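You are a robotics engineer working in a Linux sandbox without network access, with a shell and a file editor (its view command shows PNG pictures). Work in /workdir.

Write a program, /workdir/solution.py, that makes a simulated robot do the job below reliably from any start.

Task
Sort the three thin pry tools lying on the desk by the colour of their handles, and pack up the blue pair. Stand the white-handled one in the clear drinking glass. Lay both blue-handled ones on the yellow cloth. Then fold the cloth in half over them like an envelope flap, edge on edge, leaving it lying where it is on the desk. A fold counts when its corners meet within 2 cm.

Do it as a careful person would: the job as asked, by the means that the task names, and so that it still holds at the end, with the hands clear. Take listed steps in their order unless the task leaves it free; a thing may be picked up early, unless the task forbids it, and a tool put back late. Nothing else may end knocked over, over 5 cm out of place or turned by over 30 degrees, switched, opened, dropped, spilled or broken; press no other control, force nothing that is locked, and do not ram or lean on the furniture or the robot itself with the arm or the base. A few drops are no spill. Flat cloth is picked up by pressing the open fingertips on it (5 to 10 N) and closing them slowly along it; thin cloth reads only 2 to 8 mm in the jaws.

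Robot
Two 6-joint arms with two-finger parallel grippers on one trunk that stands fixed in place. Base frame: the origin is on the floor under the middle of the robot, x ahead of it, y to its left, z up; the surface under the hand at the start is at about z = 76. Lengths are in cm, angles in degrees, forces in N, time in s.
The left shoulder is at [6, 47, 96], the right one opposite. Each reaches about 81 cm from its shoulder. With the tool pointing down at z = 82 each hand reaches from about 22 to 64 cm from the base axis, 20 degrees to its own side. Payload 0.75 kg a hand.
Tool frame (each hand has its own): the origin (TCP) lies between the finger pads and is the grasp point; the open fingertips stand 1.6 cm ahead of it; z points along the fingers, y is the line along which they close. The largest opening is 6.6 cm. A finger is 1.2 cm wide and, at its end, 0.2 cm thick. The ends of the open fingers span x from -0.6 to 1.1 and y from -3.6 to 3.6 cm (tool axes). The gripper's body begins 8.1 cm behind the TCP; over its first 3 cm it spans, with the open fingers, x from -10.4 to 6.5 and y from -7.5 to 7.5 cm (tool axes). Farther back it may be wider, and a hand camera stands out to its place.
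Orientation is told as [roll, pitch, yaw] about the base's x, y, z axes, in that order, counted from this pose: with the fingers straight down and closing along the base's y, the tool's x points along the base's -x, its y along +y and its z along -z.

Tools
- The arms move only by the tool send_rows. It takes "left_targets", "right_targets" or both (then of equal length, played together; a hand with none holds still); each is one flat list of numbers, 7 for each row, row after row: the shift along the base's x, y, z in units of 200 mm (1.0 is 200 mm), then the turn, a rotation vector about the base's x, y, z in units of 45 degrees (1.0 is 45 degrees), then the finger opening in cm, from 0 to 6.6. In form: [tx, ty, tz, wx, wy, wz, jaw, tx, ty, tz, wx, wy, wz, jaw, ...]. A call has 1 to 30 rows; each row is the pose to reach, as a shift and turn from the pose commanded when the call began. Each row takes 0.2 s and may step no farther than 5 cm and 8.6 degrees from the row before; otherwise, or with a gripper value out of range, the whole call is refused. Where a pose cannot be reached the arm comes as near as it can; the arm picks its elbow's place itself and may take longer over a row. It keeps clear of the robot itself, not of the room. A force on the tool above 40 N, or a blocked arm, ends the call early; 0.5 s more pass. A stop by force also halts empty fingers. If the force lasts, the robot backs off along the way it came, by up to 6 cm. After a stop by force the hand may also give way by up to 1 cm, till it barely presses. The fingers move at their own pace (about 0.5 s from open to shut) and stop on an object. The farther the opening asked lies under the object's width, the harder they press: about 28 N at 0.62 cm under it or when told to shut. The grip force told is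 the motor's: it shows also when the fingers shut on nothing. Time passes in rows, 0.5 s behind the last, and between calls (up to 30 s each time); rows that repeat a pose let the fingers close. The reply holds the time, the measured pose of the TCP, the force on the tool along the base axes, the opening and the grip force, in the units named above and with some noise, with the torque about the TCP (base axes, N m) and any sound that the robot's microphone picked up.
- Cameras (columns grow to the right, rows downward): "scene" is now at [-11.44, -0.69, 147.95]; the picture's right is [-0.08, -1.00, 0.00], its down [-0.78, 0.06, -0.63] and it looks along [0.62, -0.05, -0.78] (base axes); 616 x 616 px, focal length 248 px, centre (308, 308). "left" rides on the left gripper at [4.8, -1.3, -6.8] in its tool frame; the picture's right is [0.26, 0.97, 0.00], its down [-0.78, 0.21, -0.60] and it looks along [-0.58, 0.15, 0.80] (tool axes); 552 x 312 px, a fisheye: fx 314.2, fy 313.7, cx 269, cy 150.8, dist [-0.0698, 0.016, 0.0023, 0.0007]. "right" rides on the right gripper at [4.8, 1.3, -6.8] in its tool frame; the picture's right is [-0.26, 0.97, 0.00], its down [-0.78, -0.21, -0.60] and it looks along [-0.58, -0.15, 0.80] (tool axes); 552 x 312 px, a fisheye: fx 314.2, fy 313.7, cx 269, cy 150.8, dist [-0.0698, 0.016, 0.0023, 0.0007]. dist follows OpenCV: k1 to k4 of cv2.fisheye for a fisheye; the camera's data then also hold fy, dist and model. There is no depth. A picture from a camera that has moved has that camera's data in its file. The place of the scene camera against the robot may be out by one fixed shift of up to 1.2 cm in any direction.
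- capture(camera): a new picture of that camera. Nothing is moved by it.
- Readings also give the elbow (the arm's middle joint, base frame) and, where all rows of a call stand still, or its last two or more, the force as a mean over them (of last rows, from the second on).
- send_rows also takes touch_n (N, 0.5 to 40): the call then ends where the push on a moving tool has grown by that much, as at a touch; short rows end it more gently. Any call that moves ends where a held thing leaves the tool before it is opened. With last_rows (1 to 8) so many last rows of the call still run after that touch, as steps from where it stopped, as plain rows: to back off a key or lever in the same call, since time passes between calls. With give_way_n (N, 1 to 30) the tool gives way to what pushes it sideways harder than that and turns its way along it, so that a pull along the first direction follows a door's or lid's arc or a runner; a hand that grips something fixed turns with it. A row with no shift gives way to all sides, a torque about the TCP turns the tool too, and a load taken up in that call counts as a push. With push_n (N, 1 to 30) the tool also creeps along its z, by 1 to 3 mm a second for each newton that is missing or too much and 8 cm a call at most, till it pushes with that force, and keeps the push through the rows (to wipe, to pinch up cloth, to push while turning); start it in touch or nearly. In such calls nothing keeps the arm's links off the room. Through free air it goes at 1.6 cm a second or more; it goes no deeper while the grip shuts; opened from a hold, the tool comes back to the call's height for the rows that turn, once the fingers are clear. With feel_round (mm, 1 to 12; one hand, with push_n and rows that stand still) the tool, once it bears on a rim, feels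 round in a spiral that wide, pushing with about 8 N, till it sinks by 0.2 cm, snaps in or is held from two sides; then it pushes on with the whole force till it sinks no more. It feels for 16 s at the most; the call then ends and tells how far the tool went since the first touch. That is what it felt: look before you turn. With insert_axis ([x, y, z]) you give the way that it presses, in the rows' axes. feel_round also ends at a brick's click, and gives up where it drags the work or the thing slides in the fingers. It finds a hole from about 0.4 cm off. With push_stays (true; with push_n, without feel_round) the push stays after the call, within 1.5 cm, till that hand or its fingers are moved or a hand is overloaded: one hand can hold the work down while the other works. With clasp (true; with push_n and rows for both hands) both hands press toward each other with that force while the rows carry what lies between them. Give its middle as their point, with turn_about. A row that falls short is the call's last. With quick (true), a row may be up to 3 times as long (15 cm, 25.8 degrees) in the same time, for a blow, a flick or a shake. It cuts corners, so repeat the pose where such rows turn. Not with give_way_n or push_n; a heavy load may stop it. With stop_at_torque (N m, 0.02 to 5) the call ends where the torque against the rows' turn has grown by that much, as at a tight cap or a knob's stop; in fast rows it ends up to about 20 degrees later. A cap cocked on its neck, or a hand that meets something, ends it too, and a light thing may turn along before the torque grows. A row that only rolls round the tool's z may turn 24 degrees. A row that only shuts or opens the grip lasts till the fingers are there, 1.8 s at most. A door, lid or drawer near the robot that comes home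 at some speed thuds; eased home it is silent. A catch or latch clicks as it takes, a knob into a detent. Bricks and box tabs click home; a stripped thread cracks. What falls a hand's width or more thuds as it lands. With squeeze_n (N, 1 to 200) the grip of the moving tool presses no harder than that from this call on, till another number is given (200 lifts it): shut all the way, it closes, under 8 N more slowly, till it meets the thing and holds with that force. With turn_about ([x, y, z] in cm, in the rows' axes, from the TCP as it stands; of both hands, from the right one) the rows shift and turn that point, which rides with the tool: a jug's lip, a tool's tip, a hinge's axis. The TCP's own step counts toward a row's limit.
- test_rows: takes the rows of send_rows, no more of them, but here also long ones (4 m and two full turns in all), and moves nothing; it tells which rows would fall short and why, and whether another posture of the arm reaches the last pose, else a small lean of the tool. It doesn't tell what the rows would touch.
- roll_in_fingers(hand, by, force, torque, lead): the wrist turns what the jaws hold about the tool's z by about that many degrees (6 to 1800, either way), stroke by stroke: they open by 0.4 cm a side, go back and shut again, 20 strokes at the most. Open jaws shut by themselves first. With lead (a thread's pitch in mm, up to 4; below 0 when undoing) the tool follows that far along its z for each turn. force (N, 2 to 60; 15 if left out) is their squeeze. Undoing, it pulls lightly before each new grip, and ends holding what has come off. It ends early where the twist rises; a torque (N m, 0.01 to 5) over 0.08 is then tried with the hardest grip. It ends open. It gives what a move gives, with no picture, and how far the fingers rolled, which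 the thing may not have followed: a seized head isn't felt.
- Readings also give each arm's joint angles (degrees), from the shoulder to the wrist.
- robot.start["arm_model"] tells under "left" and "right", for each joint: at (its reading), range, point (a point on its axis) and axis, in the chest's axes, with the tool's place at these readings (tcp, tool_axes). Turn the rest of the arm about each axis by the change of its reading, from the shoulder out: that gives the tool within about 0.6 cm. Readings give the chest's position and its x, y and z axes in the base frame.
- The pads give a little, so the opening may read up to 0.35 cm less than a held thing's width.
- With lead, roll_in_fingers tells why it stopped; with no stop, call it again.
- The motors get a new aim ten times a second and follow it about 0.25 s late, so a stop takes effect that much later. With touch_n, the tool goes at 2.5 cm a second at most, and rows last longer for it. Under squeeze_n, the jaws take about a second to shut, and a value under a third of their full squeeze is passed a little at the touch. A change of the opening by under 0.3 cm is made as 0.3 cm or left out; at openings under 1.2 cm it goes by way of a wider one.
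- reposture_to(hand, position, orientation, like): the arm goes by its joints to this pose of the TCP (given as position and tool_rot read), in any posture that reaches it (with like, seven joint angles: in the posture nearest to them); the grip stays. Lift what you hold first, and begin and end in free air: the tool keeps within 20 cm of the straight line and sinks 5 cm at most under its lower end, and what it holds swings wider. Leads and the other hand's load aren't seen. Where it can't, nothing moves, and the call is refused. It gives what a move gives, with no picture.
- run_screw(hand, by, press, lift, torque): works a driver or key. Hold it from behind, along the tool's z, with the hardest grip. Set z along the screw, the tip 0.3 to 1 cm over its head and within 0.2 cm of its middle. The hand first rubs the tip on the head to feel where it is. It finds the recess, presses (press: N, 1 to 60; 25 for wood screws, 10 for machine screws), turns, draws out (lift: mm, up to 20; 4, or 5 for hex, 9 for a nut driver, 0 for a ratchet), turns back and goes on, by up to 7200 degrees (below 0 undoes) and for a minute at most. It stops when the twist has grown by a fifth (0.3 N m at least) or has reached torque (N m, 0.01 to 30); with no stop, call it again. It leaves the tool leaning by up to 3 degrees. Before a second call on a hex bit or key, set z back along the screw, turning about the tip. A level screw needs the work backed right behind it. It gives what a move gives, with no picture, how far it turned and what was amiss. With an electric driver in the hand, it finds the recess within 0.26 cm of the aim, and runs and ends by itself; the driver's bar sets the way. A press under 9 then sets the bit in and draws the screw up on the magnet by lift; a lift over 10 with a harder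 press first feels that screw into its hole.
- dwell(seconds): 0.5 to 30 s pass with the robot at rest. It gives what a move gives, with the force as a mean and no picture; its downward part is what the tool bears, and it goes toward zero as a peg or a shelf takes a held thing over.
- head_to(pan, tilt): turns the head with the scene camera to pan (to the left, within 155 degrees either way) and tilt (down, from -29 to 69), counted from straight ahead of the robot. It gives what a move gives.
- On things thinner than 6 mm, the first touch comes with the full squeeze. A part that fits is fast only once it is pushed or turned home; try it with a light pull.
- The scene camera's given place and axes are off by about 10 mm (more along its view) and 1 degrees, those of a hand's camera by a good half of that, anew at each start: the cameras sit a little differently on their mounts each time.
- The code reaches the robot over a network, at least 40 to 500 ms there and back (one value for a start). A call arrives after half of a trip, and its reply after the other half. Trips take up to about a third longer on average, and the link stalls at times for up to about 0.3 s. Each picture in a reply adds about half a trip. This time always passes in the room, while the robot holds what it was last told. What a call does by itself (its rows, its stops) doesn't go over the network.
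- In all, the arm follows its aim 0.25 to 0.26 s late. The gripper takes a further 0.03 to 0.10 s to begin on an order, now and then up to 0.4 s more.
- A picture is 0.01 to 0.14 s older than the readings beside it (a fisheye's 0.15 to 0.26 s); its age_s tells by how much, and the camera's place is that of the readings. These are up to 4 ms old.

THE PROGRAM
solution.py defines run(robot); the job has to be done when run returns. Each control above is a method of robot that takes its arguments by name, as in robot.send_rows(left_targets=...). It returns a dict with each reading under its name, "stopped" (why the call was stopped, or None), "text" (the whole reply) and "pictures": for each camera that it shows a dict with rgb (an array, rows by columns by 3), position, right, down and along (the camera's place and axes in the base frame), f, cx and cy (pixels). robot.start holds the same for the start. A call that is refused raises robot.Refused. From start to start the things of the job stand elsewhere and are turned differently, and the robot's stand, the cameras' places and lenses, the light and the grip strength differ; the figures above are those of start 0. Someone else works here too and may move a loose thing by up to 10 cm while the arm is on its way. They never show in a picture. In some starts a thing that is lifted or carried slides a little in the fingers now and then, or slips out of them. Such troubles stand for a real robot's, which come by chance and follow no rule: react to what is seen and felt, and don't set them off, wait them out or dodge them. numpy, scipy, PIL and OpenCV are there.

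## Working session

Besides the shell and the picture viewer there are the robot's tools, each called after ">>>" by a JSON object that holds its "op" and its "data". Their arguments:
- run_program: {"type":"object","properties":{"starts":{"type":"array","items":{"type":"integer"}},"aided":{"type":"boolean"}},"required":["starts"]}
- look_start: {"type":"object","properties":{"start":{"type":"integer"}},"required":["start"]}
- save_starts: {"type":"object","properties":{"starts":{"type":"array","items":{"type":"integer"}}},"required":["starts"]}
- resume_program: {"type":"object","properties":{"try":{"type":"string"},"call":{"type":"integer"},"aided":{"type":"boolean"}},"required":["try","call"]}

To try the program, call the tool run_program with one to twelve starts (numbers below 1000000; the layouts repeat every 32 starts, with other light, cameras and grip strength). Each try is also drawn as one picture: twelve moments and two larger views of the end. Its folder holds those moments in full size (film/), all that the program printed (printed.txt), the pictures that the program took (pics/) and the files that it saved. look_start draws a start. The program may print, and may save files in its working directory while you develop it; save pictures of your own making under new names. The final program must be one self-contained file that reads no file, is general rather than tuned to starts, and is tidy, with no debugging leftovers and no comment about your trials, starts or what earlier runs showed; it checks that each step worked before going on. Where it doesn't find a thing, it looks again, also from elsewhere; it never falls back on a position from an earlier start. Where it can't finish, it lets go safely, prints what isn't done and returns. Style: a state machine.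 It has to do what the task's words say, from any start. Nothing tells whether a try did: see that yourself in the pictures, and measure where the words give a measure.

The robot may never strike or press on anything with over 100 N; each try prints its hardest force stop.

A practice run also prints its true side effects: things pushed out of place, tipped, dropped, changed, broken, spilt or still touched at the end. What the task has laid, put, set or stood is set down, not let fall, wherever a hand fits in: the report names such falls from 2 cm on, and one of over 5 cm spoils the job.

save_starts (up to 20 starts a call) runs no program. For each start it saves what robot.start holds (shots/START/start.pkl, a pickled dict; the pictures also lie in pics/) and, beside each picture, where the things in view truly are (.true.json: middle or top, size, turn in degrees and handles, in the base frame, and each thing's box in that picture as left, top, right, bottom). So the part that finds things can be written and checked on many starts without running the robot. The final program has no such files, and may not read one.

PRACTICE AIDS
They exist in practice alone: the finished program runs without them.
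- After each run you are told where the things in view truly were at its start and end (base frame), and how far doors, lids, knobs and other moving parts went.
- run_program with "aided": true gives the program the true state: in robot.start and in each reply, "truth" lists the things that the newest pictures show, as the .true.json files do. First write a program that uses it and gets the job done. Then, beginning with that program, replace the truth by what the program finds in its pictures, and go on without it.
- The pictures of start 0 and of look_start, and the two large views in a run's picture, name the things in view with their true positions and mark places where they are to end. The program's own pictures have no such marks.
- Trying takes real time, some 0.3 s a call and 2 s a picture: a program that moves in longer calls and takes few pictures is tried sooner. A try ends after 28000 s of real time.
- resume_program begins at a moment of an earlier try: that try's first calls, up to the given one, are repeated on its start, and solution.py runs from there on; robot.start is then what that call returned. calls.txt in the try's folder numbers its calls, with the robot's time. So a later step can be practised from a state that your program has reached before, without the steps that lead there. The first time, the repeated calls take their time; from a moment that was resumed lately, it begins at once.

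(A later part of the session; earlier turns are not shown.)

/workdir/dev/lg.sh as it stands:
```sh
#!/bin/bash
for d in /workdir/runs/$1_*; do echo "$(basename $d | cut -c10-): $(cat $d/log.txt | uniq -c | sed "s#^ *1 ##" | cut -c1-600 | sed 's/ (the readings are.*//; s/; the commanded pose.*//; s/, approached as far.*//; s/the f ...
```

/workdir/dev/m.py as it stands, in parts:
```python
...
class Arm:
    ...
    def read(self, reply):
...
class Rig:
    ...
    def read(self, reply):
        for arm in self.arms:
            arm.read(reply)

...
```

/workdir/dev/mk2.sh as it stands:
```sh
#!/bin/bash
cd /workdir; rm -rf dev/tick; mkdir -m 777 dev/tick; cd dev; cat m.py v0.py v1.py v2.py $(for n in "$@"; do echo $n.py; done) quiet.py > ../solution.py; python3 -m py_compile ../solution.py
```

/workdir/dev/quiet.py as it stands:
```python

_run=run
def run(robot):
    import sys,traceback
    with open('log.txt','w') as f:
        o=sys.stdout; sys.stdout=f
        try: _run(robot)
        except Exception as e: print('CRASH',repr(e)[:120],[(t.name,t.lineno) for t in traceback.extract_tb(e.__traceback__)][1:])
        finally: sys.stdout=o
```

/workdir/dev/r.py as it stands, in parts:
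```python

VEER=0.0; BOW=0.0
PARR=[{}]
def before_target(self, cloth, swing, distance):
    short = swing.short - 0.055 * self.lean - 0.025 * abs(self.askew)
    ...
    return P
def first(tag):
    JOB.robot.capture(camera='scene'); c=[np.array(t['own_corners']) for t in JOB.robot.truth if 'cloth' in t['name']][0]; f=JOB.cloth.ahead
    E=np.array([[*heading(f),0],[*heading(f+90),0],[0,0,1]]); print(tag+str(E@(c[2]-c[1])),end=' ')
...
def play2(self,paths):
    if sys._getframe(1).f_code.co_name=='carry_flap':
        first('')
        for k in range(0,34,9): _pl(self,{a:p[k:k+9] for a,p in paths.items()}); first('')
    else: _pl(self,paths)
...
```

>>> {"op": "run_program", "data": {"starts": [466,498,530,562,594,626,658,690,722,754,786,914], "aided": true}}

```text
start 466: the program ran to its end; ended at 378 s after 333 calls; force stops 0; side effects: none; picture: runs/060_start466/film.png
truly, at the start (base frame, cm): pry tool middle [59.6, -32.7, 76.4], turned -135.0 degrees; beaker top [64.9, -49.8, 77.2], turned 30.0 degrees; pry tool middle [56.0, -36.2, 76.4], turned -135.0 degrees; microfibre cloth middle [44.5, -61.9, 76.3], its own corners [[44.8, -38.3, 76.3], [21.8, -61.0, 76.4], [44.1, -84.4, 76.5], [67.0, -61.7, 76.7]], 100% lying open; pry tool middle [52.5, -39.8, 76.4], turned -135.0 degrees; right desk area top [44.5, -61.8, 76.0], turned -135.0 degrees; rinsing glass middle [64.9, -49.8, 80.6], turned 30.0 degrees
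truly, at the end (base frame, cm): pry tool middle [65.1, -48.5, 82.7], turned 99.0 degrees; beaker top [64.9, -49.8, 77.2], turned 30.0 degrees; pry tool middle [39.1, -58.1, 76.8], turned -44.0 degrees; microfibre cloth middle [38.8, -56.5, 76.7], its own corners [[46.3, -39.5, 76.3], [21.9, -60.5, 76.3], [21.7, -60.6, 76.9], [46.5, -40.4, 77.3]], 52% lying open; right desk area top [44.5, -61.8, 76.0], turned -135.0 degrees; rinsing glass middle [64.9, -49.8, 80.6], turned 30.0 degrees
truly, parts that move: task lamp switch slides from 0 (shut) to 7 (open) mm: 0 at the start, 0 to 0 on the way, 0 at the end; start button slides from 0 (shut) to 3 (open) mm: -0 at the start, -0 to -0 on the way, -0 at the end; joystick turns from 0 (shut) to -12 (open) degrees: -0 at the start, -0 to -0 on the way, -0 at the end; arcade control panel turns from 0 (shut) to 75 (open) degrees: -0 at the start, -0 to -0 on the way, -0 at the end; r button slides from 0 (shut) to 3 (open) mm: -0 at the start, -0 to -0 on the way, -0 at the end; select button slides from 0 (shut) to 3 (open) mm: -0 at the start, -0 to -0 on the way, -0 at the end; b button slides from 0 (shut) to 3 (open) mm: -0 at the start, -0 to -0 on the way, -0 at the end; a button slides from 0 (shut) to 3 (open) mm: -0 at the start, -0 to -0 on the way, -0 at the end

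start 498: the program ran to its end; ended at 377 s after 348 calls; force stops 0; side effects: none; picture: runs/060_start498/film.png
truly, at the start (base frame, cm): pry tool middle [59.6, -32.7, 76.4], turned -135.0 degrees; beaker top [64.9, -49.8, 77.2], turned 30.0 degrees; pry tool middle [56.0, -36.2, 76.4], turned -135.0 degrees; microfibre cloth middle [44.5, -61.9, 76.3], its own corners [[44.8, -38.2, 76.3], [21.8, -61.0, 76.4], [44.1, -84.4, 76.5], [67.0, -61.7, 76.7]], 100% lying open; pry tool middle [52.5, -39.8, 76.4], turned -135.0 degrees; right desk area top [44.6, -61.8, 76.0], turned -135.0 degrees
truly, at the end (base frame, cm): pry tool middle [65.4, -48.7, 82.6], turned 134.0 degrees; beaker top [64.9, -49.8, 77.2], turned 30.0 degrees; microfibre cloth middle [38.5, -55.9, 76.7], its own corners [[45.7, -39.3, 76.3], [22.2, -61.0, 76.3], [21.2, -59.5, 76.8], [45.4, -39.2, 77.5]], 53% lying open; right desk area top [44.6, -61.8, 76.0], turned -135.0 degrees
truly, parts that move: start button slides from 0 (shut) to 3 (open) mm: -0 at the start, -0 to -0 on the way, -0 at the end; joystick turns from 0 (shut) to -12 (open) degrees: -0 at the start, -0 to -0 on the way, -0 at the end; arcade control panel turns from 0 (shut) to 75 (open) degrees: -0 at the start, -0 to -0 on the way, -0 at the end; select button slides from 0 (shut) to 3 (open) mm: -0 at the start, -0 to -0 on the way, -0 at the end; b button slides from 0 (shut) to 3 (open) mm: -0 at the start, -0 to -0 on the way, -0 at the end; a button slides from 0 (shut) to 3 (open) mm: -0 at the start, -0 to -0 on the way, -0 at the end; r button slides from 0 (shut) to 3 (open) mm: -0 at the start, -0 to -0 on the way, -0 at the end; y button slides from 0 (shut) to 3 (open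) mm: -0 at the start, -0 to -0 on the way, -0 at the end

start 530: the program ran to its end; ended at 436 s after 341 calls; force stops 0; side effects: none; picture: runs/060_start530/film.png
truly, at the start (base frame, cm): pry tool middle [59.6, -32.7, 76.4], turned -135.0 degrees; beaker top [64.9, -49.8, 77.2], turned 30.0 degrees; pry tool middle [56.0, -36.2, 76.4], turned -135.0 degrees; microfibre cloth middle [44.5, -61.9, 76.3], its own corners [[44.8, -38.3, 76.3], [21.8, -61.0, 76.4], [44.1, -84.4, 76.5], [67.0, -61.7, 76.7]], 100% lying open; pry tool middle [52.5, -39.8, 76.4], turned -135.0 degrees; right desk area top [44.5, -61.8, 76.0], turned -135.0 degrees; rinsing glass middle [64.9, -49.8, 80.6], turned 30.0 degrees
truly, at the end (base frame, cm): pry tool middle [65.5, -48.8, 82.6], turned 106.0 degrees; beaker top [64.9, -49.8, 77.2], turned 30.0 degrees; microfibre cloth middle [38.9, -56.5, 76.7], its own corners [[45.6, -39.4, 76.3], [21.9, -61.1, 76.4], [21.9, -60.5, 77.0], [46.2, -39.9, 77.1]], 51% lying open; right desk area top [44.5, -61.8, 76.0], turned -135.0 degrees; rinsing glass middle [64.9, -49.8, 80.6], turned 30.0 degrees
truly, parts that move: start button slides from 0 (shut) to 3 (open) mm: -0 at the start, -0 to -0 on the way, -0 at the end; joystick turns from 0 (shut) to -12 (open) degrees: -0 at the start, -0 to -0 on the way, -0 at the end; arcade control panel turns from 0 (shut) to 75 (open) degrees: -0 at the start, -0 to -0 on the way, -0 at the end; y button slides from 0 (shut) to 3 (open) mm: -0 at the start, -0 to -0 on the way, -0 at the end; select button slides from 0 (shut) to 3 (open) mm: -0 at the start, -0 to -0 on the way, -0 at the end; b button slides from 0 (shut) to 3 (open) mm: -0 at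 the start, -0 to -0 on the way, -0 at the end; a button slides from 0 (shut) to 3 (open) mm: -0 at the start, -0 to -0 on the way, -0 at the end; r button slides from 0 (shut) to 3 (open) mm: -0 at the start, -0 to -0 on the way, -0 at the end

start 562: the program ran to its end; ended at 399 s after 332 calls; force stops 0; side effects: none; picture: runs/060_start562/film.png
truly, at the start (base frame, cm): pry tool middle [59.6, -32.7, 76.4], turned -135.0 degrees; beaker top [64.9, -49.8, 77.2], turned 30.0 degrees; pry tool middle [56.0, -36.2, 76.4], turned -135.0 degrees; microfibre cloth middle [44.5, -61.9, 76.3], its own corners [[44.8, -38.3, 76.3], [21.8, -61.0, 76.4], [44.1, -84.4, 76.5], [67.0, -61.7, 76.7]], 100% lying open; pry tool middle [52.5, -39.8, 76.4], turned -135.0 degrees; right desk area top [44.5, -61.8, 76.0], turned -135.0 degrees
truly, at the end (base frame, cm): pry tool middle [65.5, -48.9, 82.6], turned 140.0 degrees; beaker top [64.9, -49.8, 77.2], turned 30.0 degrees; microfibre cloth middle [38.8, -55.8, 76.7], its own corners [[45.1, -38.7, 76.3], [22.2, -61.3, 76.4], [21.9, -60.3, 76.9], [45.3, -39.0, 77.6]], 53% lying open; pry tool middle [37.3, -54.9, 76.8], turned -44.0 degrees; right desk area top [44.5, -61.8, 76.0], turned -135.0 degrees; rinsing glass middle [64.9, -49.8, 80.6], turned 30.0 degrees
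truly, parts that move: task lamp switch slides from 0 (shut) to 7 (open) mm: 0 at the start, 0 to 0 on the way, 0 at the end; start button slides from 0 (shut) to 3 (open) mm: -0 at the start, -0 to -0 on the way, -0 at the end; joystick turns from 0 (shut) to -12 (open) degrees: -0 at the start, -0 to -0 on the way, -0 at the end; arcade control panel turns from 0 (shut) to 75 (open) degrees: -0 at the start, -0 to -0 on the way, -0 at the end; select button slides from 0 (shut) to 3 (open) mm: -0 at the start, -0 to -0 on the way, -0 at the end; b button slides from 0 (shut) to 3 (open) mm: -0 at the start, -0 to -0 on the way, -0 at the end; a button slides from 0 (shut) to 3 (open) mm: -0 at the start, -0 to -0 on the way, -0 at the end; r button slides from 0 (shut) to 3 (open) mm: -0 at the start, -0 to -0 on the way, -0 at the end

start 594: the program ran to its end; ended at 361 s after 334 calls; force stops 0; side effects: none; picture: runs/060_start594/film.png
truly, at the start (base frame, cm): pry tool middle [59.6, -32.7, 76.4], turned -135.0 degrees; beaker top [64.9, -49.8, 77.2], turned 30.0 degrees; pry tool middle [56.0, -36.2, 76.4], turned -135.0 degrees; microfibre cloth middle [44.5, -61.9, 76.3], its own corners [[44.8, -38.3, 76.3], [21.8, -61.0, 76.4], [44.1, -84.4, 76.5], [67.0, -61.7, 76.7]], 100% lying open; pry tool middle [52.5, -39.8, 76.4], turned -135.0 degrees; right desk area top [44.5, -61.8, 76.0], turned -135.0 degrees; rinsing glass middle [64.9, -49.8, 80.6], turned 30.0 degrees
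truly, at the end (base frame, cm): pry tool middle [65.5, -48.7, 82.6], turned 98.0 degrees; beaker top [64.9, -49.8, 77.2], turned 30.0 degrees; microfibre cloth middle [38.7, -56.2, 76.9], its own corners [[45.4, -39.3, 76.3], [22.3, -61.8, 76.4], [28.6, -66.7, 77.4], [45.2, -39.4, 78.4]], 47% lying open; right desk area top [44.5, -61.8, 76.0], turned -135.0 degrees; rinsing glass middle [64.9, -49.8, 80.6], turned 30.0 degrees
truly, parts that move: task lamp switch slides from 0 (shut) to 7 (open) mm: 0 at the start, 0 to 0 on the way, 0 at the end; joystick turns from 0 (shut) to -12 (open) degrees: -0 at the start, -0 to -0 on the way, -0 at the end; arcade control panel turns from 0 (shut) to 75 (open) degrees: -0 at the start, -0 to -0 on the way, -0 at the end; r button slides from 0 (shut) to 3 (open) mm: -0 at the start, -0 to -0 on the way, -0 at the end; l button slides from 0 (shut) to 3 (open) mm: -0 at the start, -0 to -0 on the way, -0 at the end; start button slides from 0 (shut) to 3 (open) mm: -0 at the start, -0 to -0 on the way, -0 at the end; select button slides from 0 (shut) to 3 (open) mm: -0 at the start, -0 to -0 on the way, -0 at the end; b button slides from 0 (shut) to 3 (open) mm: -0 at the start, -0 to -0 on the way, -0 at the end

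start 626: the program ran to its end; ended at 410 s after 346 calls; force stops 0; side effects: none; picture: runs/060_start626/film.png
truly, at the start (base frame, cm): pry tool middle [59.6, -32.7, 76.4], turned -135.0 degrees; beaker top [64.9, -49.8, 77.2], turned 30.0 degrees; pry tool middle [56.0, -36.2, 76.4], turned -135.0 degrees; microfibre cloth middle [44.5, -61.9, 76.3], its own corners [[44.8, -38.3, 76.3], [21.8, -61.0, 76.4], [44.1, -84.4, 76.5], [67.0, -61.7, 76.7]], 100% lying open; pry tool middle [52.5, -39.8, 76.4], turned -135.0 degrees; right desk area top [44.5, -61.8, 76.0], turned -135.0 degrees
truly, at the end (base frame, cm): pry tool middle [65.4, -48.7, 82.6], turned 50.0 degrees; beaker top [64.9, -49.8, 77.2], turned 30.0 degrees; microfibre cloth middle [38.5, -56.4, 76.7], its own corners [[45.6, -40.0, 76.3], [21.7, -60.2, 76.3], [21.4, -60.1, 76.9], [46.0, -40.1, 76.9]], 52% lying open; right desk area top [44.5, -61.8, 76.0], turned -135.0 degrees; rinsing glass middle [64.9, -49.8, 80.6], turned 30.0 degrees
truly, parts that move: task lamp switch slides from 0 (shut) to 7 (open) mm: 0 at the start, 0 to 0 on the way, 0 at the end; joystick turns from 0 (shut) to -12 (open) degrees: -0 at the start, -0 to -0 on the way, -0 at the end; arcade control panel turns from 0 (shut) to 75 (open) degrees: -0 at the start, -0 to -0 on the way, -0 at the end; start button slides from 0 (shut) to 3 (open) mm: -0 at the start, -0 to -0 on the way, -0 at the end; select button slides from 0 (shut) to 3 (open) mm: -0 at the start, -0 to -0 on the way, -0 at the end; b button slides from 0 (shut) to 3 (open) mm: -0 at the start, -0 to -0 on the way, -0 at the end; a button slides from 0 (shut) to 3 (open) mm: -0 at the start, -0 to -0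 on the way, -0 at the end; r button slides from 0 (shut) to 3 (open) mm: -0 at the start, -0 to -0 on the way, -0 at the end

start 658: the program ran to its end; ended at 392 s after 342 calls; force stops 0; side effects: none; picture: runs/060_start658/film.png
truly, at the start (base frame, cm): pry tool middle [59.6, -32.7, 76.4], turned -135.0 degrees; beaker top [64.9, -49.8, 77.2], turned 30.0 degrees; pry tool middle [56.0, -36.2, 76.4], turned -135.0 degrees; microfibre cloth middle [44.5, -61.9, 76.3], its own corners [[44.8, -38.3, 76.3], [21.8, -61.0, 76.4], [44.1, -84.4, 76.5], [67.0, -61.7, 76.7]], 100% lying open; pry tool middle [52.5, -39.8, 76.4], turned -135.0 degrees; right desk area top [44.5, -61.8, 76.0], turned -135.0 degrees; rinsing glass middle [64.9, -49.8, 80.6], turned 30.0 degrees
truly, at the end (base frame, cm): pry tool middle [65.9, -49.2, 82.6], turned -153.0 degrees; beaker top [64.9, -49.8, 77.2], turned 30.0 degrees; microfibre cloth middle [38.7, -56.3, 76.7], its own corners [[45.2, -39.0, 76.3], [22.1, -61.4, 76.4], [21.7, -60.9, 77.1], [45.3, -39.4, 77.0]], 52% lying open; right desk area top [44.5, -61.8, 76.0], turned -135.0 degrees; rinsing glass middle [64.9, -49.8, 80.6], turned 30.0 degrees
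truly, parts that move: task lamp switch slides from 0 (shut) to 7 (open) mm: 0 at the start, 0 to 0 on the way, 0 at the end; start button slides from 0 (shut) to 3 (open) mm: -0 at the start, -0 to -0 on the way, -0 at the end; joystick turns from 0 (shut) to -12 (open) degrees: -0 at the start, -0 to -0 on the way, -0 at the end; arcade control panel turns from 0 (shut) to 75 (open) degrees: -0 at the start, -0 to -0 on the way, -0 at the end; select button slides from 0 (shut) to 3 (open) mm: -0 at the start, -0 to -0 on the way, -0 at the end; b button slides from 0 (shut) to 3 (open) mm: -0 at the start, -0 to -0 on the way, -0 at the end; a button slides from 0 (shut) to 3 (open) mm: -0 at the start, -0 to -0 on the way, -0 at the end; r button slides from 0 (shut) to 3 (open) mm: -0 at the start, -0 to -0 on the way, -0 at the end

start 690: the program ran to its end; ended at 401 s after 363 calls; force stops 0; side effects: none; picture: runs/060_start690/film.png
truly, at the start (base frame, cm): pry tool middle [59.6, -32.7, 76.4], turned -135.0 degrees; beaker top [64.9, -49.8, 77.2], turned 30.0 degrees; pry tool middle [56.0, -36.2, 76.4], turned -135.0 degrees; microfibre cloth middle [44.5, -61.9, 76.3], its own corners [[44.8, -38.3, 76.3], [21.8, -61.0, 76.4], [44.1, -84.4, 76.5], [67.0, -61.7, 76.7]], 100% lying open; pry tool middle [52.5, -39.8, 76.4], turned -135.0 degrees; right desk area top [44.5, -61.8, 76.0], turned -135.0 degrees; rinsing glass middle [64.9, -49.8, 80.6], turned 30.0 degrees
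truly, at the end (base frame, cm): pry tool middle [65.8, -49.0, 82.6], turned -149.0 degrees; beaker top [64.9, -49.8, 77.2], turned 30.0 degrees; microfibre cloth middle [38.5, -56.5, 76.7], its own corners [[46.0, -39.8, 76.3], [21.8, -60.9, 76.3], [21.2, -59.9, 76.6], [46.3, -40.0, 77.0]], 53% lying open; right desk area top [44.5, -61.8, 76.0], turned -135.0 degrees; rinsing glass middle [64.9, -49.8, 80.6], turned 30.0 degrees
truly, parts that move: task lamp switch slides from 0 (shut) to 7 (open) mm: 0 at the start, 0 to 0 on the way, 0 at the end; start button slides from 0 (shut) to 3 (open) mm: -0 at the start, -0 to -0 on the way, -0 at the end; joystick turns from 0 (shut) to -12 (open) degrees: -0 at the start, -0 to -0 on the way, -0 at the end; arcade control panel turns from 0 (shut) to 75 (open) degrees: -0 at the start, -0 to -0 on the way, -0 at the end; select button slides from 0 (shut) to 3 (open) mm: -0 at the start, -0 to -0 on the way, -0 at the end; b button slides from 0 (shut) to 3 (open) mm: -0 at the start, -0 to -0 on the way, -0 at the end; a button slides from 0 (shut) to 3 (open) mm: -0 at the start, -0 to -0 on the way, -0 at the end; r button slides from 0 (shut) to 3 (open) mm: -0 at the start, -0 to -0 on the way, -0 at the end

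start 722: the program ran to its end; ended at 398 s after 335 calls; force stops 0; side effects: none; picture: runs/060_start722/film.png
truly, at the start (base frame, cm): pry tool middle [59.6, -32.7, 76.4], turned -135.0 degrees; beaker top [64.9, -49.8, 77.2], turned 30.0 degrees; pry tool middle [56.0, -36.2, 76.4], turned -135.0 degrees; microfibre cloth middle [44.5, -61.9, 76.3], its own corners [[44.8, -38.3, 76.3], [21.8, -61.0, 76.4], [44.1, -84.4, 76.5], [67.0, -61.7, 76.7]], 100% lying open; pry tool middle [52.5, -39.8, 76.4], turned -135.0 degrees; right desk area top [44.5, -61.8, 76.0], turned -135.0 degrees
truly, at the end (base frame, cm): pry tool middle [65.6, -48.8, 82.6], turned 161.0 degrees; beaker top [64.9, -49.8, 77.2], turned 30.0 degrees; pry tool middle [38.3, -57.6, 76.8], turned -47.0 degrees; microfibre cloth middle [38.3, -55.8, 76.7], its own corners [[45.5, -39.1, 76.3], [22.1, -61.1, 76.3], [20.8, -59.8, 76.4], [45.1, -38.9, 76.8]], 54% lying open; pry tool middle [36.6, -55.0, 76.8], turned -46.0 degrees; right desk area top [44.5, -61.8, 76.0], turned -135.0 degrees
truly, parts that move: start button slides from 0 (shut) to 3 (open) mm: -0 at the start, -0 to -0 on the way, -0 at the end; joystick turns from 0 (shut) to -12 (open) degrees: -0 at the start, -0 to -0 on the way, -0 at the end; arcade control panel turns from 0 (shut) to 75 (open) degrees: -0 at the start, -0 to -0 on the way, -0 at the end; select button slides from 0 (shut) to 3 (open) mm: -0 at the start, -0 to -0 on the way, -0 at the end; b button slides from 0 (shut) to 3 (open) mm: -0 at the start, -0 to -0 on the way, -0 at the end; a button slides from 0 (shut) to 3 (open) mm: -0 at the start, -0 to -0 on the way, -0 at the end; r button slides from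 0 (shut) to 3 (open) mm: -0 at the start, -0 to -0 on the way, -0 at the end; y button slides from 0 (shut) to 3 (open) mm: -0 at the start, -0 to -0 on the way, -0 at the end

start 754: the program ran to its end; ended at 386 s after 339 calls; force stops 0; side effects: none; picture: runs/060_start754/film.png
truly, at the start (base frame, cm): pry tool middle [59.6, -32.7, 76.4], turned -135.0 degrees; beaker top [64.9, -49.8, 77.2], turned 30.0 degrees; pry tool middle [56.0, -36.2, 76.4], turned -135.0 degrees; microfibre cloth middle [44.5, -61.9, 76.3], its own corners [[44.8, -38.3, 76.3], [21.8, -61.0, 76.4], [44.1, -84.4, 76.5], [67.0, -61.7, 76.7]], 100% lying open; pry tool middle [52.5, -39.8, 76.4], turned -135.0 degrees; right desk area top [44.5, -61.8, 76.0], turned -135.0 degrees; rinsing glass middle [64.9, -49.8, 80.6], turned 30.0 degrees
truly, at the end (base frame, cm): pry tool middle [65.4, -48.7, 82.6], turned 92.0 degrees; beaker top [64.9, -49.8, 77.2], turned 30.0 degrees; microfibre cloth middle [38.6, -56.0, 76.7], its own corners [[45.6, -39.0, 76.3], [22.1, -60.9, 76.3], [21.5, -60.2, 77.2], [45.8, -39.2, 76.9]], 53% lying open; right desk area top [44.5, -61.8, 76.0], turned -135.0 degrees; rinsing glass middle [64.9, -49.8, 80.6], turned 30.0 degrees
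truly, parts that move: task lamp switch slides from 0 (shut) to 7 (open) mm: 0 at the start, 0 to 0 on the way, 0 at the end; start button slides from 0 (shut) to 3 (open) mm: -0 at the start, -0 to -0 on the way, -0 at the end; joystick turns from 0 (shut) to -12 (open) degrees: -0 at the start, -0 to -0 on the way, -0 at the end; arcade control panel turns from 0 (shut) to 75 (open) degrees: -0 at the start, -0 to -0 on the way, -0 at the end; select button slides from 0 (shut) to 3 (open) mm: -0 at the start, -0 to -0 on the way, -0 at the end; b button slides from 0 (shut) to 3 (open) mm: -0 at the start, -0 to -0 on the way, -0 at the end; a button slides from 0 (shut) to 3 (open) mm: -0 at the start, -0 to -0 on the way, -0 at the end; r button slides from 0 (shut) to 3 (open) mm: -0 at the start, -0 to -0 on the way, -0 at the end

start 786: the program ran to its end; ended at 398 s after 369 calls; force stops 0; side effects: none; picture: runs/060_start786/film.png
truly, at the start (base frame, cm): pry tool middle [59.6, -32.7, 76.4], turned -135.0 degrees; beaker top [64.9, -49.8, 77.2], turned 30.0 degrees; pry tool middle [56.0, -36.2, 76.4], turned -135.0 degrees; microfibre cloth middle [44.5, -61.9, 76.3], its own corners [[44.8, -38.3, 76.3], [21.8, -61.0, 76.4], [44.1, -84.4, 76.5], [67.0, -61.7, 76.7]], 100% lying open; pry tool middle [52.5, -39.8, 76.4], turned -135.0 degrees; right desk area top [44.5, -61.8, 76.0], turned -135.0 degrees; rinsing glass middle [64.9, -49.8, 80.6], turned 30.0 degrees
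truly, at the end (base frame, cm): pry tool middle [65.3, -48.6, 82.6], turned 86.0 degrees; beaker top [64.9, -49.8, 77.2], turned 30.0 degrees; microfibre cloth middle [38.7, -56.3, 76.7], its own corners [[45.8, -39.4, 76.3], [21.9, -60.8, 76.4], [21.5, -60.2, 76.9], [45.9, -39.6, 77.0]], 52% lying open; right desk area top [44.5, -61.8, 76.0], turned -135.0 degrees; rinsing glass middle [64.9, -49.8, 80.6], turned 30.0 degrees
truly, parts that move: task lamp switch slides from 0 (shut) to 7 (open) mm: 0 at the start, 0 to 0 on the way, 0 at the end; joystick turns from 0 (shut) to -12 (open) degrees: -0 at the start, -0 to -0 on the way, -0 at the end; arcade control panel turns from 0 (shut) to 75 (open) degrees: -0 at the start, -0 to -0 on the way, -0 at the end; start button slides from 0 (shut) to 3 (open) mm: -0 at the start, -0 to -0 on the way, -0 at the end; select button slides from 0 (shut) to 3 (open) mm: -0 at the start, -0 to -0 on the way, -0 at the end; b button slides from 0 (shut) to 3 (open) mm: -0 at the start, -0 to -0 on the way, -0 at the end; a button slides from 0 (shut) to 3 (open) mm: -0 at the start, -0 to -0 on the way, -0 at the end; r button slides from 0 (shut) to 3 (open) mm: -0 at the start, -0 to -0 on the way, -0 at the end

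start 914: the program ran to its end; ended at 383 s after 341 calls; force stops 0; side effects: none; picture: runs/060_start914/film.png
truly, at the start (base frame, cm): pry tool middle [59.6, -32.7, 76.4], turned -135.0 degrees; beaker top [64.9, -49.8, 77.2], turned 30.0 degrees; pry tool middle [56.0, -36.2, 76.4], turned -135.0 degrees; microfibre cloth middle [44.5, -61.9, 76.3], its own corners [[44.8, -38.3, 76.3], [21.8, -61.0, 76.4], [44.1, -84.4, 76.5], [67.0, -61.7, 76.7]], 100% lying open; pry tool middle [52.5, -39.8, 76.4], turned -135.0 degrees; right desk area top [44.5, -61.8, 76.0], turned -135.0 degrees; rinsing glass middle [64.9, -49.8, 80.6], turned 30.0 degrees
truly, at the end (base frame, cm): pry tool middle [65.6, -48.9, 82.6], turned 156.0 degrees; beaker top [64.9, -49.8, 77.2], turned 30.0 degrees; microfibre cloth middle [38.5, -56.1, 76.7], its own corners [[45.6, -39.3, 76.3], [21.9, -60.9, 76.4], [21.4, -60.2, 76.9], [45.4, -39.1, 76.9]], 53% lying open; right desk area top [44.5, -61.8, 76.0], turned -135.0 degrees; rinsing glass middle [64.9, -49.8, 80.6], turned 30.0 degrees
truly, parts that move: task lamp switch slides from 0 (shut) to 7 (open) mm: 0 at the start, 0 to 0 on the way, 0 at the end; joystick turns from 0 (shut) to -12 (open) degrees: -0 at the start, -0 to -0 on the way, -0 at the end; arcade control panel turns from 0 (shut) to 75 (open) degrees: -0 at the start, -0 to -0 on the way, -0 at the end; r button slides from 0 (shut) to 3 (open) mm: -0 at the start, -0 to -0 on the way, -0 at the end; start button slides from 0 (shut) to 3 (open) mm: -0 at the start, -0 to -0 on the way, -0 at the end; select button slides from 0 (shut) to 3 (open) mm: -0 at the start, -0 to -0 on the way, -0 at the end; b button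 slides from 0 (shut) to 3 (open) mm: -0 at the start, -0 to -0 on the way, -0 at the end; a button slides from 0 (shut) to 3 (open) mm: -0 at the start, -0 to -0 on the way, -0 at the end
```

```bash
cd /workdir; bash dev/lg.sh 060 | sed 's/ al .* g0\(.*\)\/0.7 arch/ ARCH/; s/bow0=//; s/veer0.*short0=[0-9.]*//; s/tip \[[^]]*\]//g; s/fmax.*//' | sort -k3,3 | cut -c1-420
```

```text
466: 1 2.0  ARCH [1.8 0.1] held [25.2 -16.9 0.2] [3. -0.1 2.7]  LAID [25.2 -16.9 0.2] [1.6 -3. 1.7] 30.4 3.8 drag [1.8 -0.] [0.1 -0.] g0.56/0/0.0 arch [2.1 0.1] [0.8 -2.3 -0.1] held [1.5 -2.1 2.7] [-0. -0.3 0.6]  LAID [0.8 -0.5 1.] [-0.1 -0.2 0.6] 1.4 0.6 drag [1.9 0.2] [-0.3 0.4] Done. 
498: 4 2.0  ARCH [1.4 0.8] held [24.5 -14.9 0.2] [3.1 -0.5 1.8]  LAID [24.5 -14.9 0.2] [0.7 -3.4 1.5] 28.7 3.8 drag [1.4 -0.2] [0.9 -0.2] g0.56/0/0.0 arch [1.4 0.9] [-0.1 -2.8 0.2] held [1.1 -2.2 3.1] [-1.6 0.1 0.5]  LAID [-0.3 -0.2 1.2] [-1.8 0.2 0.5] 1.2 1.9 drag [1.4 -0.1] [0.3 0.3] Done. 
562: 7 2.0  ARCH [0.6 0.9] held [26. -15. 0.2] [2.8 -0.4 2.7]  LAID [26. -15. 0.2] [1.3 -2.7 1.4] 30.0 3.3 drag [0.6 -0.2] [0.9 -0.3] g0.64/0/0.0 arch [0.9 0.9] [0.8 -2.2 -0.1] held [1.5 -2. 3.2] [-0.9 0.5 0.5]  LAID [0.4 -0.1 1.3] [-0.9 0.5 0.5] 1.3 1.2 drag [0.5 -0.1] [0.5 0.1] Done. 
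754: 10 2.0  ARCH [1.2 0.6] held [25.5 -15.6 0.2] [3.4 -0.1 2.]  LAID [25.5 -15.6 0.2] [1.5 -3.6 1.6] 29.9 4.2 drag [1.2 -0.] [0.6 -0.1] g0.52/0/0.0 arch [1.2 0.6] [0.3 -2.7 0.2] held [1.4 -2.1 3.1] [-0.8 -0. 0.9]  LAID [0.3 0. 0.6] [-0.9 0. 0.9] 0.7 1.3 drag [1.1 0.1] [0.1 0.3] Done. 
530: 3 5.0  ARCH [2. 0.3] held [25.3 -15.1 0.2] [3.3 -0.1 2.7]  LAID [25.3 -15.1 0.2] [1.3 -2.3 1.7] 29.5 3.2 drag [2. -0.] [0.3 -0.1] g0.46/0/0.0 arch [2. 0.3] [0.6 -1.5 0.4] held [1.6 -1.8 2.7] [-0.4 0.4 0.6]  LAID [0.8 0.1 0.8] [-0.4 0.4 0.6] 1.1 0.8 drag [1.4 -0.1] [0.1 0.] Done. 
594: 0 5.0  ARCH [1.2 1.1] held [25.5 -17.1 0.2] [3.3 -0.3 2.1]  LAID [25.5 -17.1 0.2] [2.4 -5.7 1.4] 30.7 6.3 drag [1.2 -0.4] [1.1 -0.4] g0.51/0/0.0 arch [1.3 1.1] [8.8 -2.6 0.4] held [1.1 -2. 2.9] [7.8 0.8 1.]  LAID [-0.1 -0.2 2.1] [7.9 1. 1.] 2.1 8.0 drag [1.1 -0.3] [0.9 -0.2] Not done: fold the cloth 
626: 9 5.0  ARCH [2.5 -0.4] held [25.2 -17.1 0.2] [3.3 0.2 2.9]  LAID [25.2 -17.1 0.2] [2. -3.2 2.1] 30.4 4.3 drag [2.5 -0.3] [-0.4 0.2] g0.26/0/0.0 arch [2.4 -0.4] [0.9 -2.5 1.6] held [1.5 -1.9 3.] [-0.3 -0.1 0.6]  LAID [0.4 0.2 0.6] [-0.3 -0.1 0.6] 0.7 0.7 drag [1.8 -0.6] [-0.6 0.5] Done. 
722: 6 5.0  ARCH [1.2 0.5] held [25.3 -15.6 0.2] [3.4 -0.4 2.8]  LAID [25.3 -15.6 0.2] [1.2 -4.6 1.5] 29.7 5.0 drag [1.2 0.] [0.6 -0.1] g0.47/0/0.0 arch [1.2 0.5] [7.1 -2.8 0.9] held [1.1 -2. 2.9] [6.3 0.6 1.1]  LAID [-0.4 -0.2 0.5] [-1.8 -0.1 0.1] 0.7 1.8 drag [1.1 0.] [0.3 0.2] Done. 
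658: 2 7.0  ARCH [1.2 0.7] held [25. -13. 0.2] [3.6 -0.2 2.1]  LAID [25. -13.2 0.2] [1.1 -2.1 1.5] 28.3 2.8 drag [1.2 -0.1] [0.7 -0.2] g0.4/0/0.0 arch [1.1 0.7] [0.3 -1.6 0.5] held [1.4 -2. 2.8] [-0.6 0. 0.7]  LAID [0.4 -0.2 0.7] [-0.6 0. 0.7] 0.8 0.9 drag [0.8 -0.2] [0.5 -0.] Done. 
690: 11 7.0  ARCH [2.3 0.2] held [24.6 -15.3 0.2] [3. -0.3 2.9]  LAID [24.6 -15.3 0.2] [1.1 -4. 1.5] 29.0 4.4 drag [2.3 -0.] [0.4 -0.2] g0.46/0/0.0 arch [2.2 0.2] [0.6 -3.1 0.] held [1.5 -1.8 3.] [-1.2 0.1 0.3]  LAID [0.3 0.1 0.7] [-1.1 0.2 0.3] 0.8 1.2 drag [1.9 -0.1] [-0.1 0.1] Done. 
786: 5 7.0  ARCH [2.1 0.1] held [25.4 -15.4 0.2] [2.8 0.1 2.7]  LAID [25.4 -15.4 0.2] [1.8 -3.1 1.8] 29.7 4.0 drag [2.1 0.] [0.1 0.] g0.27/0/0.0 arch [2.1 0.] [0.6 -2.2 0.1] held [1.2 -2.2 2.7] [-0.6 0.2 0.5]  LAID [0.2 -0.1 0.7] [-0.7 0.1 0.5] 0.7 0.9 drag [1.5 0.] [-0.1 0.2] Done. 
914: 8 7.0  ARCH [1.8 0.3] held [25.2 -15.1 0.2] [3. 0.2 2.6]  LAID [25.2 -15.1 0.2] [1.4 -3.2 1.2] 29.4 3.7 drag [1.8 0.] [0.3 -0.1] g0.61/0/0.0 arch [1.7 0.1] [1. -2.7 -0.1] held [1.3 -2. 2.8] [-0.9 0.1 0.5]  LAID [-0.3 -0. 0.6] [-0.9 0.1 0.5] 0.7 1.0 drag [1.3 -0.1] [-0. 0.1] Done. 
```

```bash
cd /workdir
sed -n '270,281p' runs/047_start402/calls.txt | tr '\n' ';'; echo; python3 - <<'E'
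import re
for r in ['047_start402','060_start594','060_start722','047_start395','047_start331']:
    L=[l.split() for l in open(f'/workdir/runs/{r}/calls.txt')]
    s=''.join('c' if l[3]=='capture' else 's' for l in L)
    print(r,[(L[m.start()+2][0],L[m.start()+2][1]) for m in re.finditer('(?=csscsc)|(?=csscssc)',s) if m.start()>220])
E
```

```text
270 346.7 s send_rows;271 346.9 s capture;272 349.4 s send_rows;273 351.7 s send_rows;274 352.0 s capture;275 356.3 s send_rows;276 356.5 s capture;277 360.6 s send_rows;278 361.5 s send_rows;279 361.8 s capture;280 365.8 s send_rows;281 366.7 s send_rows;
047_start402 [('273', '351.7'), ('343', '438.1'), ('346', '443.0')]
060_start594 [('255', '279.0'), ('329', '357.2')]
060_start722 [('258', '308.9'), ('330', '393.2')]
047_start395 [('276', '292.7'), ('349', '369.7')]
047_start331 [('281', '298.6'), ('352', '375.3')]
```

```bash
cd /workdir; python3 - <<'E'
p='/workdir/dev/r.py'; s=open(p).read()
a=s.index('VEER=0.0'); b=s.index('def first(')
s=s[:a]+'PARR=[{}]\n'+s[b:]
s=s.replace("if sys._getframe(1).f_code.co_name=='carry_flap':","if SPLIT and sys._getframe(1).f_code.co_name=='carry_flap':").replace('PARR=[{}]\n','PARR=[{}]; SPLIT=False\n')
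open(p,'w').write(s)
E
cat > dev/p.py <<'E'
B=dict(inside0=2.0,short0=1.3)
PARR=[dict(bow0=7.0,veer0=32.0,peak0=15.0,lift0=4.0,**B),dict(bow0=2.0,veer0=30.0,peak0=8.0,lift0=-1.0,**B),dict(bow0=6.0,veer0=35.0,peak0=9.0,lift0=0.0,**B),dict(bow0=10.0,veer0=40.0,peak0=15.0,lift0=4.0,**B)]
E
bash dev/mk2.sh t d r p; echo ok
```

```text
ok
```

>>> {"op": "resume_program", "data": {"try": "060_start594", "call": 258, "aided": true}}

```text
start 594: the program ran to its end; ended at 368 s after 82 calls; force stops 0; side effects: none; picture: runs/061_start594/film.png
truly, at the start (base frame, cm): pry tool middle [59.6, -32.7, 76.4], turned -135.0 degrees; beaker top [64.9, -49.8, 77.2], turned 30.0 degrees; pry tool middle [56.0, -36.2, 76.4], turned -135.0 degrees; microfibre cloth middle [44.5, -61.9, 76.3], its own corners [[44.8, -38.3, 76.3], [21.8, -61.0, 76.4], [44.1, -84.4, 76.5], [67.0, -61.7, 76.7]], 100% lying open; pry tool middle [52.5, -39.8, 76.4], turned -135.0 degrees; right desk area top [44.5, -61.8, 76.0], turned -135.0 degrees; rinsing glass middle [64.9, -49.8, 80.6], turned 30.0 degrees
truly, at the end (base frame, cm): pry tool middle [65.5, -48.7, 82.6], turned 98.0 degrees; beaker top [64.9, -49.8, 77.2], turned 30.0 degrees; microfibre cloth middle [38.3, -55.9, 76.7], its own corners [[45.4, -39.4, 76.3], [22.3, -61.8, 76.4], [20.8, -59.8, 76.5], [45.1, -38.9, 76.8]], 54% lying open; right desk area top [44.5, -61.8, 76.0], turned -135.0 degrees; rinsing glass middle [64.9, -49.8, 80.6], turned 30.0 degrees
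truly, parts that move: task lamp switch slides from 0 (shut) to 7 (open) mm: 0 at the start, 0 to 0 on the way, 0 at the end; joystick turns from 0 (shut) to -12 (open) degrees: -0 at the start, -0 to -0 on the way, -0 at the end; arcade control panel turns from 0 (shut) to 75 (open) degrees: -0 at the start, -0 to -0 on the way, -0 at the end; r button slides from 0 (shut) to 3 (open) mm: -0 at the start, -0 to -0 on the way, -0 at the end; l button slides from 0 (shut) to 3 (open) mm: -0 at the start, -0 to -0 on the way, -0 at the end; nippers handle turns from 0 (shut) to 14 (open) degrees: -0 at the start, -0 to -0 on the way, -0 at the end; b button slides from 0 (shut) to 3 (open) mm: -0 at the start, -0 to -0 on the way, -0 at the end; a button slides from 0 (shut) to 3 (open) mm: -0 at the start, -0 to -0 on the way, -0 at the end
```

>>> {"op": "resume_program", "data": {"try": "060_start594", "call": 258, "aided": true}}

```text
start 594: the program ran to its end; ended at 366 s after 79 calls; force stops 0; side effects: none; picture: runs/062_start594/film.png
truly, at the start (base frame, cm): pry tool middle [59.6, -32.7, 76.4], turned -135.0 degrees; beaker top [64.9, -49.8, 77.2], turned 30.0 degrees; pry tool middle [56.0, -36.2, 76.4], turned -135.0 degrees; microfibre cloth middle [44.5, -61.9, 76.3], its own corners [[44.8, -38.3, 76.3], [21.8, -61.0, 76.4], [44.1, -84.4, 76.5], [67.0, -61.7, 76.7]], 100% lying open; pry tool middle [52.5, -39.8, 76.4], turned -135.0 degrees; right desk area top [44.5, -61.8, 76.0], turned -135.0 degrees; rinsing glass middle [64.9, -49.8, 80.6], turned 30.0 degrees
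truly, at the end (base frame, cm): pry tool middle [65.5, -48.7, 82.6], turned 98.0 degrees; beaker top [64.9, -49.8, 77.2], turned 30.0 degrees; microfibre cloth middle [38.5, -56.1, 76.7], its own corners [[45.4, -39.3, 76.3], [22.4, -61.1, 76.3], [21.5, -60.5, 77.3], [45.3, -39.3, 76.9]], 53% lying open; right desk area top [44.5, -61.8, 76.0], turned -135.0 degrees
truly, parts that move: task lamp switch slides from 0 (shut) to 7 (open) mm: 0 at the start, 0 to 0 on the way, 0 at the end; b button slides from 0 (shut) to 3 (open) mm: -0 at the start, -0 to -0 on the way, -0 at the end; arcade control panel turns from 0 (shut) to 75 (open) degrees: -0 at the start, -0 to -0 on the way, -0 at the end; a button slides from 0 (shut) to 3 (open) mm: -0 at the start, -0 to -0 on the way, -0 at the end; start button slides from 0 (shut) to 3 (open) mm: -0 at the start, -0 to -0 on the way, -0 at the end; select button slides from 0 (shut) to 3 (open) mm: -0 at the start, -0 to -0 on the way, -0 at the end; joystick turns from 0 (shut) to -12 (open) degrees: -0 at the start, -0 to -0 on the way, -0 at the end; r button slides from 0 (shut) to 3 (open) mm: -0 at the start, -0 to -0 on the way, -0 at the end
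```

>>> {"op": "resume_program", "data": {"try": "060_start594", "call": 258, "aided": true}}

```text
start 594: the program ran to its end; ended at 361 s after 73 calls; force stops 0; side effects: none; picture: runs/063_start594/film.png
truly, at the start (base frame, cm): pry tool middle [59.6, -32.7, 76.4], turned -135.0 degrees; beaker top [64.9, -49.8, 77.2], turned 30.0 degrees; pry tool middle [56.0, -36.2, 76.4], turned -135.0 degrees; microfibre cloth middle [44.5, -61.9, 76.3], its own corners [[44.8, -38.3, 76.3], [21.8, -61.0, 76.4], [44.1, -84.4, 76.5], [67.0, -61.7, 76.7]], 100% lying open; pry tool middle [52.5, -39.8, 76.4], turned -135.0 degrees; right desk area top [44.5, -61.8, 76.0], turned -135.0 degrees; rinsing glass middle [64.9, -49.8, 80.6], turned 30.0 degrees
truly, at the end (base frame, cm): pry tool middle [65.5, -48.7, 82.6], turned 98.0 degrees; beaker top [64.9, -49.8, 77.2], turned 30.0 degrees; microfibre cloth middle [38.5, -56.1, 76.7], its own corners [[45.5, -39.3, 76.3], [22.4, -61.2, 76.3], [21.5, -60.3, 77.2], [45.3, -39.2, 76.9]], 53% lying open; right desk area top [44.5, -61.8, 76.0], turned -135.0 degrees; rinsing glass middle [64.9, -49.8, 80.6], turned 30.0 degrees
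truly, parts that move: task lamp switch slides from 0 (shut) to 7 (open) mm: 0 at the start, 0 to 0 on the way, 0 at the end; b button slides from 0 (shut) to 3 (open) mm: -0 at the start, -0 to -0 on the way, -0 at the end; arcade control panel turns from 0 (shut) to 75 (open) degrees: -0 at the start, -0 to -0 on the way, -0 at the end; a button slides from 0 (shut) to 3 (open) mm: -0 at the start, -0 to -0 on the way, -0 at the end; start button slides from 0 (shut) to 3 (open) mm: -0 at the start, -0 to -0 on the way, -0 at the end; select button slides from 0 (shut) to 3 (open) mm: -0 at the start, -0 to -0 on the way, -0 at the end; joystick turns from 0 (shut) to -12 (open) degrees: -0 at the start, -0 to -0 on the way, -0 at the end; r button slides from 0 (shut) to 3 (open) mm: -0 at the start, -0 to -0 on the way, -0 at the end
```

>>> {"op": "resume_program", "data": {"try": "060_start594", "call": 258, "aided": true}}

```text
start 594: the program ran to its end; ended at 364 s after 77 calls; force stops 0; side effects: none; picture: runs/064_start594/film.png
truly, at the start (base frame, cm): pry tool middle [59.6, -32.7, 76.4], turned -135.0 degrees; beaker top [64.9, -49.8, 77.2], turned 30.0 degrees; pry tool middle [56.0, -36.2, 76.4], turned -135.0 degrees; microfibre cloth middle [44.5, -61.9, 76.3], its own corners [[44.8, -38.3, 76.3], [21.8, -61.0, 76.4], [44.1, -84.4, 76.5], [67.0, -61.7, 76.7]], 100% lying open; pry tool middle [52.5, -39.8, 76.4], turned -135.0 degrees; right desk area top [44.5, -61.8, 76.0], turned -135.0 degrees; rinsing glass middle [64.9, -49.8, 80.6], turned 30.0 degrees
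truly, at the end (base frame, cm): pry tool middle [65.5, -48.7, 82.6], turned 98.0 degrees; beaker top [64.9, -49.8, 77.2], turned 30.0 degrees; microfibre cloth middle [38.5, -56.1, 76.7], its own corners [[45.2, -39.2, 76.3], [22.3, -61.6, 76.3], [21.3, -60.3, 77.2], [45.0, -39.0, 76.8]], 53% lying open; right desk area top [44.5, -61.8, 76.0], turned -135.0 degrees
truly, parts that move: task lamp switch slides from 0 (shut) to 7 (open) mm: 0 at the start, 0 to 0 on the way, 0 at the end; b button slides from 0 (shut) to 3 (open) mm: -0 at the start, -0 to -0 on the way, -0 at the end; arcade control panel turns from 0 (shut) to 75 (open) degrees: -0 at the start, -0 to -0 on the way, -0 at the end; a button slides from 0 (shut) to 3 (open) mm: -0 at the start, -0 to -0 on the way, -0 at the end; start button slides from 0 (shut) to 3 (open) mm: -0 at the start, -0 to -0 on the way, -0 at the end; select button slides from 0 (shut) to 3 (open) mm: -0 at the start, -0 to -0 on the way, -0 at the end; joystick turns from 0 (shut) to -12 (open) degrees: -0 at the start, -0 to -0 on the way, -0 at the end; r button slides from 0 (shut) to 3 (open) mm: -0 at the start, -0 to -0 on the way, -0 at the end
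```

```bash
cd /workdir; for n in 061 062 063 064; do bash dev/lg.sh $n; done | sed 's/cal \[[^]]*\]//; s/tip \[[^]]*\]//g; s/fmax.*//'
```

```text
594: 0 bow0=7.0 veer0=32.0 peak0=15.0 lift0=4.0 inside0=2.0 short0=1.3  g0.36/0/0.0 arch [-0.6 0.] [8.6 -2.9 0.3] held [1.2 -2. 3.3] [7.4 1. 1.]  LAID [-0.6 0.1 0.5] [-2.5 0.3 0.1] 0.8 2.5 drag [-0.8 -0.] [-0.2 0.2] Done. 
594: 1 bow0=2.0 veer0=30.0 peak0=8.0 lift0=-1.0 inside0=2.0 short0=1.3  g0.45/0/0.0 arch [-0.3 0.] [0.3 -4. 0.2] held [1.4 -2. 2.9] [-1.1 -0.4 1.]  LAID [-0.1 -0.1 0.6] [-1.1 -0.2 1.] 0.6 1.5 drag [-0.8 0.1] [-0.7 0.8] Done. 
594: 2 bow0=6.0 veer0=35.0 peak0=9.0 lift0=0.0 inside0=2.0 short0=1.3  g0.51/0/0.0 arch [-0.6 0.] [0.4 -4.1 0.3] held [1.4 -2. 3.1] [-1.2 -0.1 0.9]  LAID [-0.2 -0.1 0.6] [-1.3 -0. 0.9] 0.6 1.6 drag [-1. 0.1] [-0.6 0.7] Done. 
594: 3 bow0=10.0 veer0=40.0 peak0=15.0 lift0=4.0 inside0=2.0 short0=1.3  g0.45/0/0.0 arch [-0.6 -0.2] [0.2 -3.5 0.4] held [1.1 -2.2 3.] [-1.6 0.2 0.9]  LAID [-0.3 -0. 0.5] [-1.6 0.2 0.9] 0.6 1.9 drag [-1.2 -0.1] [-0.4 0.3] Done. 
```

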